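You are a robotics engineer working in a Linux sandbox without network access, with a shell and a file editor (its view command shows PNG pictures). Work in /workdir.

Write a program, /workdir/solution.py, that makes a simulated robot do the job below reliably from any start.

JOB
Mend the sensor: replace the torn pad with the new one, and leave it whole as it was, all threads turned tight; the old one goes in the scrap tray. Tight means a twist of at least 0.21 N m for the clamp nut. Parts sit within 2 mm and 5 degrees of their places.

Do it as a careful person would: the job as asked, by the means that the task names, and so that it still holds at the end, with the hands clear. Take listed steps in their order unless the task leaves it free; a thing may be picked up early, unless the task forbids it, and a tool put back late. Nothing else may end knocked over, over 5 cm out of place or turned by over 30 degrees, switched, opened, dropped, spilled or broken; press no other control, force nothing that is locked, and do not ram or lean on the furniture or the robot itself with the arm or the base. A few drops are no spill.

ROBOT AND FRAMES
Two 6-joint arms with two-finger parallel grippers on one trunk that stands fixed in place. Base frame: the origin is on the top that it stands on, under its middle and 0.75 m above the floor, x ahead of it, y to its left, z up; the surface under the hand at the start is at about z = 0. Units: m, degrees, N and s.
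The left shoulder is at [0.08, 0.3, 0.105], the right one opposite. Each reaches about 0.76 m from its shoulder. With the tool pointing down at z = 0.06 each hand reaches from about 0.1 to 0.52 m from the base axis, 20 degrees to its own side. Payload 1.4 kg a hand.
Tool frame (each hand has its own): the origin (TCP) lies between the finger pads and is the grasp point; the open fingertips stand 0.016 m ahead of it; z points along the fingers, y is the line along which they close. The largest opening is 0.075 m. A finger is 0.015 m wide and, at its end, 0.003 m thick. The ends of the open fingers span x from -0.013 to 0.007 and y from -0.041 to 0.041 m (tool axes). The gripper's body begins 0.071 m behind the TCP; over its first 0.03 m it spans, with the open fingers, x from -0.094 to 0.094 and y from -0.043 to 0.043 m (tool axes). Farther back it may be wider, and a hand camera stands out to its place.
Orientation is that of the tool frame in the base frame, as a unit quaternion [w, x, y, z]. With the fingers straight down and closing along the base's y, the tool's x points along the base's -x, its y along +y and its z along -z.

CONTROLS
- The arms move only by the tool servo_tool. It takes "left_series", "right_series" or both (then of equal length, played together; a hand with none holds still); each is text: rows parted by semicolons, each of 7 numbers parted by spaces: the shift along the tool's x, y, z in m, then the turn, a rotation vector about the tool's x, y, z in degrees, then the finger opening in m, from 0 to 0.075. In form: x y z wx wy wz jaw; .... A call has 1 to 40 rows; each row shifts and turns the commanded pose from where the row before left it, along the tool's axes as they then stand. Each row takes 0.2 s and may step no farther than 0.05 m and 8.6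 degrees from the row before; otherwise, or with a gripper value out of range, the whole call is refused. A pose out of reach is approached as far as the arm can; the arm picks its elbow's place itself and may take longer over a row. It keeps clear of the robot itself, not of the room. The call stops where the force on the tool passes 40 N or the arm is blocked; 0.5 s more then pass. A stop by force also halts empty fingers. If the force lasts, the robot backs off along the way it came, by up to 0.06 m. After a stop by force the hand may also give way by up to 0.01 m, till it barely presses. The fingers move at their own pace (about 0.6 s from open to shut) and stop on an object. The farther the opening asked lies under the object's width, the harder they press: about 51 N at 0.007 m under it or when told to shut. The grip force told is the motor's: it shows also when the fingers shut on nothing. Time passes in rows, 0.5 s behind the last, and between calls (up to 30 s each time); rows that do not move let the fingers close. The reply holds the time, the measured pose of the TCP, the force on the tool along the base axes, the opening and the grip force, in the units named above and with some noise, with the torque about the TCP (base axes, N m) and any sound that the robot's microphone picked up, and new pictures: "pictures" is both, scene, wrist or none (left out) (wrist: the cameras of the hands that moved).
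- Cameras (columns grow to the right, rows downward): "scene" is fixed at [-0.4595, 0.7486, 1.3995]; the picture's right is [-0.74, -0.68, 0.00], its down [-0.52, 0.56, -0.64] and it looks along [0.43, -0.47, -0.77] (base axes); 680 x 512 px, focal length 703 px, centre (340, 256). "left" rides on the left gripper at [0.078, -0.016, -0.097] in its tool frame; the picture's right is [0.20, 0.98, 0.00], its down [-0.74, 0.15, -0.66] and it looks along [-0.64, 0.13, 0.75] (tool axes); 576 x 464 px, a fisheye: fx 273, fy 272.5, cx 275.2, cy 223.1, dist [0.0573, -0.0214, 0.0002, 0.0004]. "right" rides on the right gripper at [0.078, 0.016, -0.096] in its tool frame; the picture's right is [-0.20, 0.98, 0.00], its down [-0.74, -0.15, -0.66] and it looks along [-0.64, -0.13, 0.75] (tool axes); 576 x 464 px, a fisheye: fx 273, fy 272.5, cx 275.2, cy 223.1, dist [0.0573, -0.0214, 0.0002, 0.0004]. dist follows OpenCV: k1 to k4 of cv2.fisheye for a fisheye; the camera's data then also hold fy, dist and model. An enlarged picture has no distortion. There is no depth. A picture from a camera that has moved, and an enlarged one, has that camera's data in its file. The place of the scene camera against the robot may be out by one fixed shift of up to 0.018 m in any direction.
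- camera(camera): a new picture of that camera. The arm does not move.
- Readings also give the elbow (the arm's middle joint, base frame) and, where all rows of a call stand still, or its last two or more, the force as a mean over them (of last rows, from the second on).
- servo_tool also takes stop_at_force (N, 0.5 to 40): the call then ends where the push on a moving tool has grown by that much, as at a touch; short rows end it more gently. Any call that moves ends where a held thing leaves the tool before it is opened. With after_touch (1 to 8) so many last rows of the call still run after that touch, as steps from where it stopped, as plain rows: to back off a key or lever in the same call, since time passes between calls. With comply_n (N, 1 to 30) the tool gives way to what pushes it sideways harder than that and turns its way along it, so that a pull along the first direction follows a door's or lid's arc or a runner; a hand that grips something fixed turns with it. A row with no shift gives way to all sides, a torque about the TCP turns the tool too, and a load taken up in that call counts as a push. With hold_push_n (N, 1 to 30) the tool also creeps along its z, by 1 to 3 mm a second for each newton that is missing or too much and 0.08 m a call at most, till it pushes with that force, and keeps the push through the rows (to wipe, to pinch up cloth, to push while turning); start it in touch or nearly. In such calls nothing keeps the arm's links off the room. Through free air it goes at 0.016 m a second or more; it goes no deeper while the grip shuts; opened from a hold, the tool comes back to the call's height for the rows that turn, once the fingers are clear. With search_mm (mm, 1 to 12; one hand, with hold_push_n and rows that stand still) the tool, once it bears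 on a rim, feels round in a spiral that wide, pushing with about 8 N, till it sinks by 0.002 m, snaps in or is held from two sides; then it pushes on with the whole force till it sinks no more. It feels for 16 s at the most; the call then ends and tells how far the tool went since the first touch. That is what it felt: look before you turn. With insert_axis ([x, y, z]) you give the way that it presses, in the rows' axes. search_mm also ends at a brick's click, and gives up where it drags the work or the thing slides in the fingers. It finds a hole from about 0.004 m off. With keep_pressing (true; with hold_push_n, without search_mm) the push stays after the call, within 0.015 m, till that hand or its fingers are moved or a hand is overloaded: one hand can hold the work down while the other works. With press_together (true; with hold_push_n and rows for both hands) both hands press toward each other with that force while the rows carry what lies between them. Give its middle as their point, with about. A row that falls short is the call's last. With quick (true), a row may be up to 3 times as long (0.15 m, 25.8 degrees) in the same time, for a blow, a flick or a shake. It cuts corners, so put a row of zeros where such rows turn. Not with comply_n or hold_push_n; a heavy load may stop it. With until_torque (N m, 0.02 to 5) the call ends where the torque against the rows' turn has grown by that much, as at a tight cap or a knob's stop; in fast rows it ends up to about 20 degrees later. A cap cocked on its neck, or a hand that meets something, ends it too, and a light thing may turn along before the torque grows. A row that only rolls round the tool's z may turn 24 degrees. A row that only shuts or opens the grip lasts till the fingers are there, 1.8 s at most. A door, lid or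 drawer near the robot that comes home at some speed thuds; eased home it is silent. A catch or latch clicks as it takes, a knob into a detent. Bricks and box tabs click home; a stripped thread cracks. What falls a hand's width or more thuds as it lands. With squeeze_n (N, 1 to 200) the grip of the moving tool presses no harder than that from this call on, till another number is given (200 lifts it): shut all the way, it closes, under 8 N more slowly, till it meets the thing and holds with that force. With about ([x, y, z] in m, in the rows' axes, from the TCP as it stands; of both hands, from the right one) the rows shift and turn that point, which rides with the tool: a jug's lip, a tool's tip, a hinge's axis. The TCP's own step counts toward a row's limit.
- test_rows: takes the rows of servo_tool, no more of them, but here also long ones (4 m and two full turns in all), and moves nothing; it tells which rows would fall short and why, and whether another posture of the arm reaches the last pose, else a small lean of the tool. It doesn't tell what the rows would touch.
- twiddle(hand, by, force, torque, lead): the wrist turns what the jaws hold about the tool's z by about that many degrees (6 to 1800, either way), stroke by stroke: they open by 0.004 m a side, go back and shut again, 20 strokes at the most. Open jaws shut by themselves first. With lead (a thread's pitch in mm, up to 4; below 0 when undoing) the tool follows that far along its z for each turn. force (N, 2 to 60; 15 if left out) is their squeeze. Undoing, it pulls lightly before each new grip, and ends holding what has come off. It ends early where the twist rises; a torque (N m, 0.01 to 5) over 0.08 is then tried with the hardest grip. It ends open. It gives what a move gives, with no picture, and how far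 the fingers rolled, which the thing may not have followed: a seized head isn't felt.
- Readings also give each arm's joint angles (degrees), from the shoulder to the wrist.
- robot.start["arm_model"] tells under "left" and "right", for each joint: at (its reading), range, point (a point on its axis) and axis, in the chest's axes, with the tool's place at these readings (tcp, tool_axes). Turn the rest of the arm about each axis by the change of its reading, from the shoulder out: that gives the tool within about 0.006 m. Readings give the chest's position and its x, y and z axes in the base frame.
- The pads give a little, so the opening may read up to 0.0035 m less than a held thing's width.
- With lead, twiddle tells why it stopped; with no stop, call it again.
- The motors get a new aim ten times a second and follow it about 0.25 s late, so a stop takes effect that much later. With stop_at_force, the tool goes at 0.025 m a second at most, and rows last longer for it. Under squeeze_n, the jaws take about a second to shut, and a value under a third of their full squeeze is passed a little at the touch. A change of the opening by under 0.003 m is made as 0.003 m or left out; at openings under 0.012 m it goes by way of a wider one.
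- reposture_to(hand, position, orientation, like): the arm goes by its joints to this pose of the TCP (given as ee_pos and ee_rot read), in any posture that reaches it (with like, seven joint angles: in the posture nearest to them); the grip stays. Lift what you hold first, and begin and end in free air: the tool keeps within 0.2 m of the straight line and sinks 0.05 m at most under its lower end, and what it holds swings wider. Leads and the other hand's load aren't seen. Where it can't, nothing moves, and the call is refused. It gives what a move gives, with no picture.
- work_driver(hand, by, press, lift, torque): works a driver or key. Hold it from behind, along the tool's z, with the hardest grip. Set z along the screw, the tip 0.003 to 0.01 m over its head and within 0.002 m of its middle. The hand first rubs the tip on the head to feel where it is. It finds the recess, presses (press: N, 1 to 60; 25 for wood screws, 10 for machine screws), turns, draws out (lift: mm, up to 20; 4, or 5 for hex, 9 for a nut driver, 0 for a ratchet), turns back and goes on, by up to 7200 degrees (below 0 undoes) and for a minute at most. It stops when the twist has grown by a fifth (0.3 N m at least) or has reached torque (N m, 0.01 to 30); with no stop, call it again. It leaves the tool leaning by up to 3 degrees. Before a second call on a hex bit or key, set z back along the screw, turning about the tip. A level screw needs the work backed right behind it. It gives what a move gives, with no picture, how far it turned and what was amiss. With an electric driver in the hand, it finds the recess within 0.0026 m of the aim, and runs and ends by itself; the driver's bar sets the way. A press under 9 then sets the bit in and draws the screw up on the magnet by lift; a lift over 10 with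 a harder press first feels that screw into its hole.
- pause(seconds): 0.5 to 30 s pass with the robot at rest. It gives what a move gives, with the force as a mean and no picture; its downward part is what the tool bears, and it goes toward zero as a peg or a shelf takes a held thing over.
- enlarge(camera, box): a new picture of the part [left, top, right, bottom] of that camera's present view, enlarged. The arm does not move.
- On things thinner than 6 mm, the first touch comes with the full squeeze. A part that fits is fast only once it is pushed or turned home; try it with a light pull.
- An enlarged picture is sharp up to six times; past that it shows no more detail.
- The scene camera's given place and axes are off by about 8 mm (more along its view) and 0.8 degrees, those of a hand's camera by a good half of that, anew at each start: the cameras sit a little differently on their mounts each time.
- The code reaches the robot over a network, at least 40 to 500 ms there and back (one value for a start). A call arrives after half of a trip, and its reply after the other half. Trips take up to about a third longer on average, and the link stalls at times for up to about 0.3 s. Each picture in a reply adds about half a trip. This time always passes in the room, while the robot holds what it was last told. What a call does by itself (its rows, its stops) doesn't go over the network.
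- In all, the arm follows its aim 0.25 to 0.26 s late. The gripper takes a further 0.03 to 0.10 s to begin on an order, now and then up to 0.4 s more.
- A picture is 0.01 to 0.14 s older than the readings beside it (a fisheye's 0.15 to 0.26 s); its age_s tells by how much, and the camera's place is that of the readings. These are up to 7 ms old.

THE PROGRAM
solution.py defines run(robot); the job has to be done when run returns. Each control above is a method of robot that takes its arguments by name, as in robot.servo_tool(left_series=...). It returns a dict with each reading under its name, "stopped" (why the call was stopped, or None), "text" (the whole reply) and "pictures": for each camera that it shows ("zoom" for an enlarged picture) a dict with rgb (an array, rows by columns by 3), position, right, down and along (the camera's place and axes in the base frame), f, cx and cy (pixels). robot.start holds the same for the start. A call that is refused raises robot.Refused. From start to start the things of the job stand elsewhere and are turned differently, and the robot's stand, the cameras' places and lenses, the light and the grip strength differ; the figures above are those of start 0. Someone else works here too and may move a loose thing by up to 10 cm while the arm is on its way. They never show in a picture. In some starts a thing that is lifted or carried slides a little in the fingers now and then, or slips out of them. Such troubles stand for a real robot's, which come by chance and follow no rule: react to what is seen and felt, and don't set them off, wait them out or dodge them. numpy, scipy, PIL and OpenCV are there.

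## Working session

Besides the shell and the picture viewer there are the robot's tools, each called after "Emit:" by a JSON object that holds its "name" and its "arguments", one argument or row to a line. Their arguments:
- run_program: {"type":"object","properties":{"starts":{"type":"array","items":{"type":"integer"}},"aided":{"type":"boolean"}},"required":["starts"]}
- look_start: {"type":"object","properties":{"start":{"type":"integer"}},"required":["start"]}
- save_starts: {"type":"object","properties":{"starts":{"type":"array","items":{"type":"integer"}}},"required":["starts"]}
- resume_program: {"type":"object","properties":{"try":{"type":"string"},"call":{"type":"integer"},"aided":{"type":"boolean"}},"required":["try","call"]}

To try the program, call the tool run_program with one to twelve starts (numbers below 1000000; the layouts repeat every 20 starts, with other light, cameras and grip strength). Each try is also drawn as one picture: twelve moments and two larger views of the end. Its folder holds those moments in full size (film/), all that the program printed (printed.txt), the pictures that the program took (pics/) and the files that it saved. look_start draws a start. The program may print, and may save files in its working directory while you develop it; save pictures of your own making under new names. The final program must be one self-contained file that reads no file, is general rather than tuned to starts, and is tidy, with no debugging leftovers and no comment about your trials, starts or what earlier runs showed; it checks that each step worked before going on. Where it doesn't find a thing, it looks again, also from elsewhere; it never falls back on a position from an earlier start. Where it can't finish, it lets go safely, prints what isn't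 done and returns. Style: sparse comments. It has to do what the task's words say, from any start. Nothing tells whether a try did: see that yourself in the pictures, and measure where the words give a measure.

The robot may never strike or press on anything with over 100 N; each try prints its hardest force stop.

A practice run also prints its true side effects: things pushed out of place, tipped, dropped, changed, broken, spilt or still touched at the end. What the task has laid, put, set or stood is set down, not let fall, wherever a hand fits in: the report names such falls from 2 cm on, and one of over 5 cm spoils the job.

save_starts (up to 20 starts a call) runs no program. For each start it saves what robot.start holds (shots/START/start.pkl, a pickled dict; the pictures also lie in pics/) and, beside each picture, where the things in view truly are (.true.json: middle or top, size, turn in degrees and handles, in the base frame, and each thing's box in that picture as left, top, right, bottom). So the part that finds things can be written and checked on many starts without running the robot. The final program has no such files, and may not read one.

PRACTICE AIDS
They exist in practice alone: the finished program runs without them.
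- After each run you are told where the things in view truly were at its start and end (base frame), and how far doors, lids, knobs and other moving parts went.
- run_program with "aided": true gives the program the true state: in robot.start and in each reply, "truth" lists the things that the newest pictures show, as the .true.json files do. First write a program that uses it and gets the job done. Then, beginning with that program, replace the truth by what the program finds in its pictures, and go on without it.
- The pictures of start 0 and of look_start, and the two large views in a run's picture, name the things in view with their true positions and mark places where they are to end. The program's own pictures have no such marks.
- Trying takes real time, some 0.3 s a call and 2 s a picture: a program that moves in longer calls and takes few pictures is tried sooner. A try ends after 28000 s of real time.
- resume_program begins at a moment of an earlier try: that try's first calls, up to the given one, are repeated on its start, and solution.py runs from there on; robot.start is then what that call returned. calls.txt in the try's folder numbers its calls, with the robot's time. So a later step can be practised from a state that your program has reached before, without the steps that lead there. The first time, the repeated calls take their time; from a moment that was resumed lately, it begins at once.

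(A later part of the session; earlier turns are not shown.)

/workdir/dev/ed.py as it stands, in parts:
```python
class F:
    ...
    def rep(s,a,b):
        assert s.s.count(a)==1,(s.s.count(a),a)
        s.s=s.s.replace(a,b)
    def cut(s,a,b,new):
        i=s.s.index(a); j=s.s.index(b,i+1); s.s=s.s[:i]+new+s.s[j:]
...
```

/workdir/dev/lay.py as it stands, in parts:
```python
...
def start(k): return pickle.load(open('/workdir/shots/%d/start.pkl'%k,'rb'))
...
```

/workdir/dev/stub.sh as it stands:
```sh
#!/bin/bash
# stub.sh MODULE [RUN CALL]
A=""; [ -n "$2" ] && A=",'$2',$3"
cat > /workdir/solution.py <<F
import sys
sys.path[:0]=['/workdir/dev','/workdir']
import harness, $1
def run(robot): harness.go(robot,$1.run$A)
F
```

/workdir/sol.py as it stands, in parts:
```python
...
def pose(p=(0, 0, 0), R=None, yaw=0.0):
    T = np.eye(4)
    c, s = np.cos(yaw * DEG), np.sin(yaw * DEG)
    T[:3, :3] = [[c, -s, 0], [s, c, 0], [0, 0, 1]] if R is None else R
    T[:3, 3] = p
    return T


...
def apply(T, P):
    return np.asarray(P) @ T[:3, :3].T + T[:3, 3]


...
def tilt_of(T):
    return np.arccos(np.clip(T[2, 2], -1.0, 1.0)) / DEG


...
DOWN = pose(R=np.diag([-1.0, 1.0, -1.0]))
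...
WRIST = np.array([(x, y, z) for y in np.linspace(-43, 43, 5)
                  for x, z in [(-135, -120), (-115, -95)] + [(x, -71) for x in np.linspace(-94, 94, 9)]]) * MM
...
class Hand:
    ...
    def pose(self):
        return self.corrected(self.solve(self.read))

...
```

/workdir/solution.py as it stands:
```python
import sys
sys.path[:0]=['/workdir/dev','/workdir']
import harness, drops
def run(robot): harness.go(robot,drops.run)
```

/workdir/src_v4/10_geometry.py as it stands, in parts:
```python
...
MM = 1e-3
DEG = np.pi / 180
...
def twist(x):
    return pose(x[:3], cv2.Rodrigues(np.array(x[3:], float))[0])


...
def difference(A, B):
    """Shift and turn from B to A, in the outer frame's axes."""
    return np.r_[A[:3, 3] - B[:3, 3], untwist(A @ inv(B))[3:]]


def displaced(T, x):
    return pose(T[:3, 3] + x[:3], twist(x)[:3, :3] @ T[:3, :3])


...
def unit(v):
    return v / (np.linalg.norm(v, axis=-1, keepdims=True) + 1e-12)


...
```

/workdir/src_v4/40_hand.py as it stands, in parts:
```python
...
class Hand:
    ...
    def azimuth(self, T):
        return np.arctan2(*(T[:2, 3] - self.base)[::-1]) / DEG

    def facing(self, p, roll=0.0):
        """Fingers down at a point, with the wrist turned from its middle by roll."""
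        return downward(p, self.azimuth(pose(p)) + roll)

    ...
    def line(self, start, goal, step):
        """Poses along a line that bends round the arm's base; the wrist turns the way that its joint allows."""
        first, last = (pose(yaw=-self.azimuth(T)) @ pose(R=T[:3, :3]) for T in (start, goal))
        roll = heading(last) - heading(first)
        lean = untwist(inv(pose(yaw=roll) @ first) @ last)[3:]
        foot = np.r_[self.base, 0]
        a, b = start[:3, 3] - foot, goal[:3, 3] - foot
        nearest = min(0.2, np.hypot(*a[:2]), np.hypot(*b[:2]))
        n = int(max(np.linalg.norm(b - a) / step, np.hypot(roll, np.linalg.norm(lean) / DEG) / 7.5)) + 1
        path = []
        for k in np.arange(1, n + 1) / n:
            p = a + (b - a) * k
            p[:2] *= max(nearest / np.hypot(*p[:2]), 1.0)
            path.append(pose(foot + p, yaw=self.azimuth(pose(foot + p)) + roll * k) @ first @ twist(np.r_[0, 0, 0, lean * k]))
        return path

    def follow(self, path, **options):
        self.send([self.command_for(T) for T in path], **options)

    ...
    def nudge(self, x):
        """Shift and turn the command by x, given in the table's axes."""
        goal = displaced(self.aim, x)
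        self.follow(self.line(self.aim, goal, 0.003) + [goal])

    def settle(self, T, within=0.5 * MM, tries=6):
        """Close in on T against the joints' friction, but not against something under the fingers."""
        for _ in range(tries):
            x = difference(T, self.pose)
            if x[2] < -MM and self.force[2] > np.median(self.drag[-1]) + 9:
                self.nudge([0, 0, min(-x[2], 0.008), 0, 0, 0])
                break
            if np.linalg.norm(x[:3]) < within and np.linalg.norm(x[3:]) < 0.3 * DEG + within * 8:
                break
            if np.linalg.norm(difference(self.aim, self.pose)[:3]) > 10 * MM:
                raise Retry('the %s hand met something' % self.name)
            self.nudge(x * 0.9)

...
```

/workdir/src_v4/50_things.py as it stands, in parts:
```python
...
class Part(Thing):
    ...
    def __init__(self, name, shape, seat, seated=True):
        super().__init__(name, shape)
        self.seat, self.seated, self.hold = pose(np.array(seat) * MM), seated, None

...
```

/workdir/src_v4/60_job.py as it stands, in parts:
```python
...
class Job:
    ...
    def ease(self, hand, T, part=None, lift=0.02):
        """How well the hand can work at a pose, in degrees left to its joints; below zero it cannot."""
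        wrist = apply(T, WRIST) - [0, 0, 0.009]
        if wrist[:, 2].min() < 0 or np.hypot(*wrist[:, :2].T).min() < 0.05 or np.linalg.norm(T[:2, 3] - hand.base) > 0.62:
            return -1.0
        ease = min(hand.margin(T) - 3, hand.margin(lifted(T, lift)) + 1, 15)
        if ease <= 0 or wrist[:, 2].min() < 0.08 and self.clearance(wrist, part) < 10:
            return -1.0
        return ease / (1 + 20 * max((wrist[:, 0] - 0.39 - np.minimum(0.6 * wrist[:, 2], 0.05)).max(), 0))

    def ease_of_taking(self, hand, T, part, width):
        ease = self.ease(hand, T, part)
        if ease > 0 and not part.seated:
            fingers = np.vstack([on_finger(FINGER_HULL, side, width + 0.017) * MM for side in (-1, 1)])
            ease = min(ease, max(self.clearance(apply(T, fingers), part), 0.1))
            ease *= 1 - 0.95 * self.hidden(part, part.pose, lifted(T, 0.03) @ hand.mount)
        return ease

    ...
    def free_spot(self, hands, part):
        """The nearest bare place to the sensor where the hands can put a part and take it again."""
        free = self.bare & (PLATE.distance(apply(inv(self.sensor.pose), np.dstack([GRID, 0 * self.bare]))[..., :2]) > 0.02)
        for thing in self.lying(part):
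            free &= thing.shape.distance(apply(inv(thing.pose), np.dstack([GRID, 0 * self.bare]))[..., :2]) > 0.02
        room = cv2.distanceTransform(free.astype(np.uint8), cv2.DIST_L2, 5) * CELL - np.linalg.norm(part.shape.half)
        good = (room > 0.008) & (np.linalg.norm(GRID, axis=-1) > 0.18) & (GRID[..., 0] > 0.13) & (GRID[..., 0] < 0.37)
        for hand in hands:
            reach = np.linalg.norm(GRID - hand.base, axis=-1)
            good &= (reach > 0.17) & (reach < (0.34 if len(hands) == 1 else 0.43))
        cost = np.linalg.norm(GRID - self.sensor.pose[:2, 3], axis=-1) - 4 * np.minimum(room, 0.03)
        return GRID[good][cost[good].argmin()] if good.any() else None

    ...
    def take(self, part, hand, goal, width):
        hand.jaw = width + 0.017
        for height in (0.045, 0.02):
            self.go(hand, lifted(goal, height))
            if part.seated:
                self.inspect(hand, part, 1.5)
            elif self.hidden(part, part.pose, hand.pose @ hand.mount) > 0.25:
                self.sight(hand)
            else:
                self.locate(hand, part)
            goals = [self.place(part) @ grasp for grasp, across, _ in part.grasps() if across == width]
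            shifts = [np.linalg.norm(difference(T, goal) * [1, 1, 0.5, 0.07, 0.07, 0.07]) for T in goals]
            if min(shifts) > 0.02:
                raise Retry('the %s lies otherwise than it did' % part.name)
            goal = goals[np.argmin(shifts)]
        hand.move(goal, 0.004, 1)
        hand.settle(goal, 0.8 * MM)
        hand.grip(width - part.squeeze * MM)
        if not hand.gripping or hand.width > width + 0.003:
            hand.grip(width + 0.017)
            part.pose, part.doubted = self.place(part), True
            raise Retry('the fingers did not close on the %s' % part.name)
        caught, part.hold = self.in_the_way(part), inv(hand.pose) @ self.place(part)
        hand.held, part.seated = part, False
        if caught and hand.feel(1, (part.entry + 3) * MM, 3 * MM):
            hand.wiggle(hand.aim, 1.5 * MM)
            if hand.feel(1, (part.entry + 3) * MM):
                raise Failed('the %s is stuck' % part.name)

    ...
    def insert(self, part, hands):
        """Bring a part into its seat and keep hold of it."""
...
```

```bash
cd /workdir; cat src/30_models.py; cat dev/drops.py; cat dev/t_calls.py
```

```text
# ---------------------------------------------------------------- shapes (mm)

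STUD_X, THREAD_TURNS, THREAD_PITCH = 46.0, 6.0, 1.0
POCKET_FLOOR, BODY_TOP, FRAME_TOP, THREAD_TOP, STUD_TOP = 43.0, 47.5, 55.5, 61.5, 64.5
FRAME_HEIGHT, NUT_BOSS, NUT_HEIGHT, PAD_HEIGHT, TRAY_FLOOR = 8.0, 4.6, 15.0, 18.0, 4.0
DOTS, DOT_PITCH, DOT_RADIUS = np.array([9, 7]), np.array([4.0, 3.688]), 0.6
TIP = 16.0

PLATE = Prism(159.7, 109.7, 2, 0, 14)
BODY = Prism(119.9, 47.9, 1.5, 16.6, 46.7)


@lru_cache
def frame_model(z=0.0, weight=1.0, holes=True):
    slab = Prism(119.9, 53.9, 3, z, z + FRAME_HEIGHT - 0.5)
    edges = [Rim(slab, 'far', BLUE, weight), Rim(slab, 'foot', BLUE, weight)]
    edges.append(Rim(Prism(119.4, 53.4, 3, z, z + FRAME_HEIGHT - 0.2), 'near', BLUE, weight / 2))
    edges.append(Rim(Prism(41.6, 31.4, 0, z, z + FRAME_HEIGHT), 'near', NOT_BLUE, weight))
    if holes:
        edges += [Rim(disc(7.4, z, z + FRAME_HEIGHT, (x, 0)), 'top', ANY, step=1) for x in (-STUD_X, STUD_X)]
    return Model(edges, [slab])


@lru_cache
def nut_model(z=0.0, x=0.0):
    knob, boss = disc(27.35, z + NUT_BOSS, z + NUT_HEIGHT, (x, 0)), disc(14.9, z - 0.3, z + NUT_BOSS, (x, 0))
    edges = [Rim(disc(6.4, z - 0.3, z + NUT_HEIGHT, (x, 0)), 'face', ANY, step=1), Rim(boss, 'foot', ANY, 0.5, 1.5)]
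    edges += [Rim(knob, part, ANY, 0.5, 1.5) for part in ('top', 'foot', 'face')]
    edges += [Flank(knob, ANY, 0.5), Flank(disc(16, z, z + NUT_BOSS, (x, 0)), ANY, 0.5, 1)]
    return Model(edges, [knob, boss])


@lru_cache
def stud_model(z, x):
    shank = disc(6, z, STUD_TOP - 1.5, (x, 0))
    return Model([Flank(shank, ANY, step=1), Rim(disc(4, z, STUD_TOP, (x, 0)), 'top', ANY, step=0.7)], [shank])


@lru_cache
def base_model(bare):
    edges = [Rim(PLATE, 'far', DARK, step=3), Rim(Prism(157, 107.3, 2, 0, 15.2), 'near', LIGHT, 0.5, 3)]
    edges += [Rim(disc(6.3, 15, 16.4, (x, y)), 'top', ANY, step=1) for x in (-68, 68) for y in (-42, 42)]
    edges.append(Rim(BODY, 'foot', DARK, 0.5))
    if bare:
        edges.append(Rim(BODY, 'far', DARK))
    return Model(edges, [BODY])


# A finger's outline as the hand camera sees it: x, distance from its gripping face, z.
FINGER_FRONT = [(7, 2.6, 14.8), (7, 3.3, 13), (7, 3.9, 10.2), (7, 4.5, 7.2), (7, 5.3, 2.2), (7, 6.35, -3),
                (7, 7.25, -8), (7, 8.2, -12.8), (7, 9.95, -17.2), (7, 13.1, -25.2), (7, 16.2, -32.5)]
FINGER_BACK = [(5.9, 0.2, 15.6), (4.3, 0.2, 16), (-3.1, 0.2, 16), (-6.3, 0.2, 14), (-8.6, 0.2, 11.1),
               (-13.5, 0.15, 5.4), (-18.3, 0.3, 0), (-23.1, 0.6, -5.4), (-27.8, 0.95, -10.9)]
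FINGER_HULL = FINGER_FRONT + FINGER_BACK + [(7, 0, 16), (7, 24, -50), (7, 24, -72), (7, 0, -72), (-40, 0, -25),
                                            (-55, 0, -43), (-75, 0, -66), (-75, 24, -72)]
GRIPPER_HULL = [(x, y, z) for x in (-94, 8) for y in (-60, 60) for z in (-60, -140)]
WRIST = np.array([(x, y, z) for y in np.linspace(-43, 43, 5)
                  for x, z in [(-135, -120), (-115, -95)] + [(x, -71) for x in np.linspace(-94, 94, 9)]]) * MM


def on_finger(points, side, width):
    return np.array(points, float) * [1, side, 1] + [0, side * width / MM / 2, 0]


def finger_model(width):
    return Model(Line(on_finger(outline, side, width), (0, side * out, 0), DARK)
                 for side in (-1, 1) for outline, out in ((FINGER_FRONT, 1), (FINGER_BACK, -1)))


"""Dev only: lets go of a nut on purpose, in many ways, and has the program recover it."""
import sol, full, numpy as np
from full import log, name, trace
from sol import *
trace(Job,'stand_up'); trace(Job,'hover',False,lambda s,a,r:'tool '+name(a[0].aim@DOWN))
def truth(robot,job,hand):
    r=robot.camera(camera='scene')
    log('TRUTH',[(t['centre'],t['tilt']) for t in r.get('truth',[]) if t['name']=='clamp nut'])
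def until(job,done,step):
    for k in range(16):
        try:
            job.recover()
            if done(): return
            step()
        except Retry as e: print('Looking again:',e)
    raise Failed('too many')
def run(robot):
    full.R[0]=robot; job=Job(robot)
    rng=np.random.default_rng(int(abs(robot.start['pictures']['scene']['rgb'].astype(float).sum()))%100000)
    until(job,lambda:job.new.pose is not None,job.prepare)
    nut=job.nuts[rng.integers(2)]
    until(job,lambda:not job.in_the_way(nut),lambda:job.remove(nut))
    for k in range(5):
        kind=['sensor','table'][k%2]; lean=rng.choice([0,0,15]) if kind=='sensor' else rng.choice([-36,36])
        log('=== DROP',k,kind,lean)
        def take():
            if kind=='table':
                for hand in job.nearest(job.hands,nut.pose):
                    Ts=[pose(nut.middle(nut.pose),yaw=y)@pitched(lean)@DOWN@pose((0,0,(4-TIP)*MM)) for y in range(0,360,20)]
                    e=[job.ease_of_taking(hand,T,nut,.0275) for T in Ts]
                    if max(e)>5:
                        T=Ts[int(np.argmax(e))]; g=inv(nut.pose)@T; nut.grasps=lambda:[(g,.0275,1)]
                        try: return job.take(nut,hand,T,.0275)
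                        finally: del nut.grasps
            job.lift(nut)
        until(job,lambda:job.holder(nut),take)
        hand=job.holder(nut)
        for _ in range(300):
            if kind=='sensor': p=apply(job.sensor.pose,[np.sign(nut.seat[0,3])*rng.uniform(0.02,.085),rng.uniform(-.06,.06),.084+.015])
            else: p=np.r_[job.free_spot([hand],nut)+rng.uniform(-.02,.02,2),.042+.015]
            T=pose(p,yaw=rng.uniform(0,360))@pitched(-lean)@DOWN@pose((0,0,(4-TIP)*MM))
            if job.ease(hand,T)>3: break
        try:
            job.go(hand,T); hand.grip(.05)
        except Retry as e: print('dropped:',e)
        robot.pause(seconds=3); t0=robot.clock
        truth(robot,job,hand)
        try:
            until(job,lambda:not nut.tipped and not job.in_the_way(nut),lambda:job.stand_up(nut))
        except Failed as e:
            print('FAILED:',e); truth(robot,job,hand); break
        log('=== RECOVERED in %.0f s'%(robot.clock-t0),name(nut.pose)); truth(robot,job,hand)
    job.leave(); log('END')
import sys; sys.path[:0]=['/workdir/dev','/workdir']
import harness, numpy as np
L=harness.load('/workdir/runs/'+sys.argv[1]); h=sys.argv[2]
for i in range(int(sys.argv[3]),int(sys.argv[4])+1):
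    n,kw,r=L[i]
    rows=kw.get(h+'_series','')
    s=np.sum([[float(v) for v in x.split()] for x in rows.split(';')],0)[:6]*[1e3,1e3,1e3,1,1,1] if rows else ''
    print(i,n,len(rows.split(';')),np.round(s,1) if rows else '',r.get(h+'_ee_pos'),r.get(h+'_contact_force'),r.get(h+'_torque'),r.get(h+'_joint angles'),(r.get('stopped') or '')[:30])
```

```bash
cd /workdir; cat > dev/t_fold.py <<'E'
import sys,pickle,glob; sys.path[:0]=['/workdir/dev','/workdir']
import numpy as np, sol
from sol import *
def load(d):
    out=[]
    with open(d+'/log.pkl','rb') as f:
        while True:
            try: n,kw,r=pickle.load(f)
            except EOFError: break
            r.pop('pictures',None); out.append((n,kw,r))
    return out
for d in sorted(sum([glob.glob('/workdir/runs/'+a) for a in sys.argv[1:]],[])):
    L=load(d); rows=[]
    for i,(n,kw,r) in enumerate(L):
        if n!='servo_tool': continue
        for h in ('left','right'):
            if h+'_series' not in kw: continue
            q=r[h+'_ee_rot']; T=pose(r[h+'_ee_pos'],Rotation.from_quat([*q[1:],q[0]]).as_matrix())
            m=L[0][2]['arm_model'][h]; base=(np.array(L[0][2]['chest position'])+np.array(m['point'][0]))[:2]
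            W=apply(T,WRIST); j=r[h+'_joint angles']
            back=apply(T,[0,0,-0.19])
            rows.append((i,np.linalg.norm(W[:,:2]-base,axis=1).min(),np.linalg.norm(back[:2]-base),j[1],j[3],'body' in r['text'] or 'itself' in r['text'],bool(r['stopped']),np.linalg.norm(T[:2,3]-base),tilt_of(T@DOWN)))
    a=np.array(rows,float)
    print(d.split('/')[-1],'minW %.3f minback %.3f minsh %.0f maxel %.0f minr %.3f'%(a[:,1].min(),a[:,2].min(),a[:,3].min(),a[:,4].max(),a[:,7].min()),'body',int(a[:,5].sum()),'stops',int(a[:,6].sum()))
    b=a[(a[:,5]>0)|(a[:,6]>0)]
    for x in b[:4]: print('    ',x.round(3))
E
python dev/t_fold.py '018_*' '021_*' '020_*'
```

```text
018_start0 minW 0.098 minback 0.187 minsh -9 maxel 130 minr 0.193 body 0 stops 0
018_start13 minW 0.093 minback 0.170 minsh -15 maxel 137 minr 0.201 body 0 stops 0
018_start14 minW 0.078 minback 0.174 minsh -11 maxel 129 minr 0.172 body 0 stops 1
     [4.360e+02 1.790e-01 2.670e-01 9.800e+00 1.106e+02 0.000e+00 1.000e+00
 2.810e-01 4.538e+00]
018_start15 minW 0.077 minback 0.172 minsh -12 maxel 132 minr 0.170 body 0 stops 2
     [2.190e+02 2.090e-01 3.030e-01 1.400e+01 9.280e+01 0.000e+00 1.000e+00
 3.040e-01 1.081e+00]
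     [ 2.780e+02  9.300e-02  1.900e-01 -7.600e+00  1.192e+02  0.000e+00
  1.000e+00  1.850e-01  1.897e+00]
018_start16 minW 0.083 minback 0.174 minsh -12 maxel 135 minr 0.179 body 0 stops 0
018_start17 minW 0.100 minback 0.193 minsh -10 maxel 131 minr 0.194 body 0 stops 0
018_start19 minW 0.101 minback 0.200 minsh -5 maxel 125 minr 0.192 body 0 stops 0
018_start2 minW 0.064 minback 0.158 minsh -15 maxel 132 minr 0.158 body 0 stops 3
     [3.720e+02 2.350e-01 2.890e-01 7.100e+00 1.042e+02 0.000e+00 1.000e+00
 2.880e-01 8.950e-01]
     [3.90e+02 3.03e-01 3.45e-01 1.63e+01 9.03e+01 0.00e+00 1.00e+00 3.47e-01
 7.69e-01]
     [4.17e+02 3.23e-01 3.92e-01 3.19e+01 6.85e+01 0.00e+00 1.00e+00 3.94e-01
 7.34e-01]
018_start3 minW 0.056 minback 0.144 minsh -18 maxel 135 minr 0.154 body 0 stops 3
     [3.600e+02 2.490e-01 3.310e-01 1.890e+01 8.680e+01 0.000e+00 1.000e+00
 3.420e-01 4.172e+00]
     [5.970e+02 1.380e-01 2.260e-01 1.100e+00 1.191e+02 0.000e+00 1.000e+00
 2.370e-01 3.899e+00]
     [ 6.100e+02  1.790e-01  2.300e-01 -4.200e+00  1.227e+02  0.000e+00
  1.000e+00  2.400e-01  3.756e+00]
018_start5 minW 0.102 minback 0.192 minsh -9 maxel 132 minr 0.181 body 0 stops 0
018_start7 minW 0.095 minback 0.189 minsh -8 maxel 132 minr 0.191 body 0 stops 0
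018_start9 minW 0.091 minback 0.186 minsh -9 maxel 129 minr 0.184 body 0 stops 0
020_start1 minW 0.058 minback 0.151 minsh -16 maxel 131 minr 0.152 body 1 stops 0
     [158.      0.195   0.289  13.5    88.4     1.      0.      0.289   3.97 ]
020_start13 minW 0.060 minback 0.146 minsh -21 maxel 148 minr 0.160 body 0 stops 0
020_start15 minW 0.073 minback 0.168 minsh -13 maxel 142 minr 0.166 body 0 stops 0
020_start4 minW 0.056 minback 0.148 minsh -27 maxel 144 minr 0.150 body 1 stops 0
     [4.050e+02 1.860e-01 2.870e-01 1.330e+01 8.980e+01 1.000e+00 0.000e+00
 2.770e-01 3.028e+00]
020_start6 minW 0.076 minback 0.124 minsh -35 maxel 155 minr 0.169 body 0 stops 0
020_start8 minW 0.076 minback 0.128 minsh -32 maxel 144 minr 0.171 body 0 stops 1
     [298.      0.346   0.386  30.3    78.6     0.      1.      0.466  25.067]
021_start1 minW 0.009 minback 0.119 minsh -36 maxel 154 minr 0.091 body 1 stops 0
     [ 1.6200e+02  8.3000e-02  1.2400e-01 -2.8700e+01  1.3920e+02  1.0000e+00
  0.0000e+00  1.9900e-01  2.3397e+01]
021_start10 minW 0.113 minback 0.155 minsh -27 maxel 150 minr 0.210 body 0 stops 2
     [190.      0.276   0.309  15.5   116.6     0.      1.      0.338  36.081]
     [4.040e+02 3.360e-01 3.780e-01 2.480e+01 8.370e+01 0.000e+00 1.000e+00
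 3.800e-01 2.049e+00]
021_start13 minW 0.075 minback 0.145 minsh -29 maxel 155 minr 0.141 body 0 stops 0
021_start15 minW 0.094 minback 0.108 minsh -37 maxel 153 minr 0.186 body 30 stops 0
     [ 2.1300e+02  1.0900e-01  1.1300e-01 -3.3100e+01  1.5330e+02  1.0000e+00
  0.0000e+00  2.2700e-01  3.6937e+01]
     [ 2.1400e+02  1.0900e-01  1.1300e-01 -3.3100e+01  1.5330e+02  1.0000e+00
  0.0000e+00  2.2700e-01  3.6937e+01]
     [ 2.2300e+02  1.0700e-01  1.1200e-01 -3.3500e+01  1.5340e+02  1.0000e+00
  0.0000e+00  2.2500e-01  3.6721e+01]
     [ 2.3300e+02  1.0700e-01  1.1200e-01 -3.3300e+01  1.5320e+02  1.0000e+00
  0.0000e+00  2.2500e-01  3.6664e+01]
021_start4 minW 0.034 minback 0.091 minsh -42 maxel 149 minr 0.128 body 4 stops 1
     [ 2.6600e+02  5.0000e-02  1.1600e-01 -3.1000e+01  1.3740e+02  0.0000e+00
  1.0000e+00  1.7000e-01  1.8939e+01]
     [ 3.2900e+02  5.8000e-02  1.2700e-01 -2.5700e+01  1.3610e+02  1.0000e+00
  0.0000e+00  1.7300e-01  1.4104e+01]
     [ 3.3000e+02  5.8000e-02  1.2700e-01 -2.5700e+01  1.3620e+02  1.0000e+00
  0.0000e+00  1.7300e-01  1.4001e+01]
     [ 3.3200e+02  5.8000e-02  1.2700e-01 -2.5700e+01  1.3620e+02  1.0000e+00
  0.0000e+00  1.7300e-01  1.4001e+01]
021_start8 minW 0.077 minback 0.115 minsh -32 maxel 153 minr 0.172 body 8 stops 1
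     [1.9500e+02 1.8200e-01 2.9900e-01 2.2800e+01 1.0660e+02 0.0000e+00
 1.0000e+00 2.4000e-01 3.5491e+01]
     [ 3.770e+02  8.400e-02  1.240e-01 -2.860e+01  1.395e+02  1.000e+00
  0.000e+00  1.990e-01  2.364e+01]
     [ 3.7800e+02  8.4000e-02  1.2400e-01 -2.8600e+01  1.3950e+02  1.0000e+00
  0.0000e+00  1.9900e-01  2.3701e+01]
     [ 3.8000e+02  8.4000e-02  1.2400e-01 -2.8600e+01  1.3960e+02  1.0000e+00
  0.0000e+00  1.9900e-01  2.3551e+01]
```

```bash
cd /workdir; cat > /tmp/e1.py <<'E'
import sys; sys.path.insert(0,'/workdir/dev')
from ed import F
with F('40_hand.py') as f:
    f.rep('''    def facing(self, p, roll=0.0):''','''    def room(self, T):
        """How far the wrist keeps from the arm's base."""
        return np.linalg.norm(apply(T, [0, 0, -0.19])[:2] - self.base)

    def facing(self, p, roll=0.0):''')
    f.cut('''        foot = np.r_[self.base, 0]
''','''    def follow(self''','''        shift, nearest = (goal - start)[:3, 3], min(0.2, self.room(start), self.room(goal))
        n = int(max(np.linalg.norm(shift) / step, np.hypot(roll, np.linalg.norm(lean) / DEG) / 7.5)) + 1
        path = []
        for k in np.arange(1, n + 1) / n:
            p = start[:3, 3] + shift * k
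            T = pose(p, yaw=self.azimuth(pose(p)) + roll * k) @ first @ twist(np.r_[0, 0, 0, lean * k])
            for _ in range(3):
                T[:2, 3] += unit(p[:2] - self.base) * max(nearest - self.room(T), 0.0)
            path.append(T)
        return path

''')
    f.rep('''            if x[2] < -MM and self.force[2] > np.median(self.drag[-1]) + 9:
                self.nudge([0, 0, min(-x[2], 0.008), 0, 0, 0])
''','''            if self.force[2] > np.median(self.drag[-1]) + 9:
                self.nudge([0, 0, np.clip(-x[2], 0.003, 0.008), 0, 0, 0])
''')
with F('60_job.py') as f:
    f.rep('''        if wrist[:, 2].min() < 0 or np.hypot(*wrist[:, :2].T).min() < 0.05 or np.linalg.norm(T[:2, 3] - hand.base) > 0.62:
''','''        if wrist[:, 2].min() < 0 or np.hypot(*wrist[:, :2].T).min() < 0.05 or not 0.15 < hand.room(T) < 0.62:
''')
    f.rep('''        ease = self.ease(hand, T, part)
        if ease > 0 and not part.seated:''','''        ease = self.ease(hand, T, part)
        ease *= 0.3 ** sum(other is hand and gap_between(T, tried) < 0.03 for other, tried in part.attempts)
        if ease > 0 and not part.seated:''')
    f.rep('''        hand.jaw = width + 0.017
        for height''','''        hand.jaw = width + 0.017
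        part.attempts.append((hand, goal))
        for height''')
    f.rep('''np.linalg.norm(difference(T, goal) * [1, 1, 0.5, 0.07, 0.07, 0.07]) for T in goals''','''gap_between(T, goal) for T in goals''')
    f.rep('''        hand.held, part.seated = part, False
''','''        hand.held, part.seated, part.attempts = part, False, []
''')
    f.rep('(reach > 0.17)','(reach > 0.18)')
with F('10_geometry.py') as f:
    f.rep('''def displaced(T, x):''','''def gap_between(A, B):
    """One length for how much two poses differ."""
    return np.linalg.norm(difference(A, B) * [1, 1, 0.5, 0.07, 0.07, 0.07])


def displaced(T, x):''')
with F('50_things.py') as f:
    f.rep('''self.seat, self.seated, self.hold = pose(np.array(seat) * MM), seated, None''','''self.seat, self.seated, self.hold, self.attempts = pose(np.array(seat) * MM), seated, None, []''')
E
cat dev/ed.py; python /tmp/e1.py; dev/build.sh; python -c "import sol"; sed -n '/def line/,/def follow/p' src/40_hand.py
```

```text
class F:
    def __init__(s,p): s.p='/workdir/src/'+p; s.s=open(s.p).read()
    def rep(s,a,b):
        assert s.s.count(a)==1,(s.s.count(a),a)
        s.s=s.s.replace(a,b)
    def cut(s,a,b,new):
        i=s.s.index(a); j=s.s.index(b,i+1); s.s=s.s[:i]+new+s.s[j:]
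    def __enter__(s): return s
    def __exit__(s,e,*a):
        if e is None: open(s.p,'w').write(s.s)
    def line(self, start, goal, step):
        """Poses along a line that bends round the arm's base; the wrist turns the way that its joint allows."""
        first, last = (pose(yaw=-self.azimuth(T)) @ pose(R=T[:3, :3]) for T in (start, goal))
        roll = heading(last) - heading(first)
        lean = untwist(inv(pose(yaw=roll) @ first) @ last)[3:]
        shift, nearest = (goal - start)[:3, 3], min(0.2, self.room(start), self.room(goal))
        n = int(max(np.linalg.norm(shift) / step, np.hypot(roll, np.linalg.norm(lean) / DEG) / 7.5)) + 1
        path = []
        for k in np.arange(1, n + 1) / n:
            p = start[:3, 3] + shift * k
            T = pose(p, yaw=self.azimuth(pose(p)) + roll * k) @ first @ twist(np.r_[0, 0, 0, lean * k])
            for _ in range(3):
                T[:2, 3] += unit(p[:2] - self.base) * max(nearest - self.room(T), 0.0)
            path.append(T)
        return path

    def follow(self, path, **options):
```

```bash
cd /workdir; dev/stub.sh full; cat solution.py
```

```text
import sys
sys.path[:0]=['/workdir/dev','/workdir']
import harness, full
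def run(robot): harness.go(robot,full.run)
```

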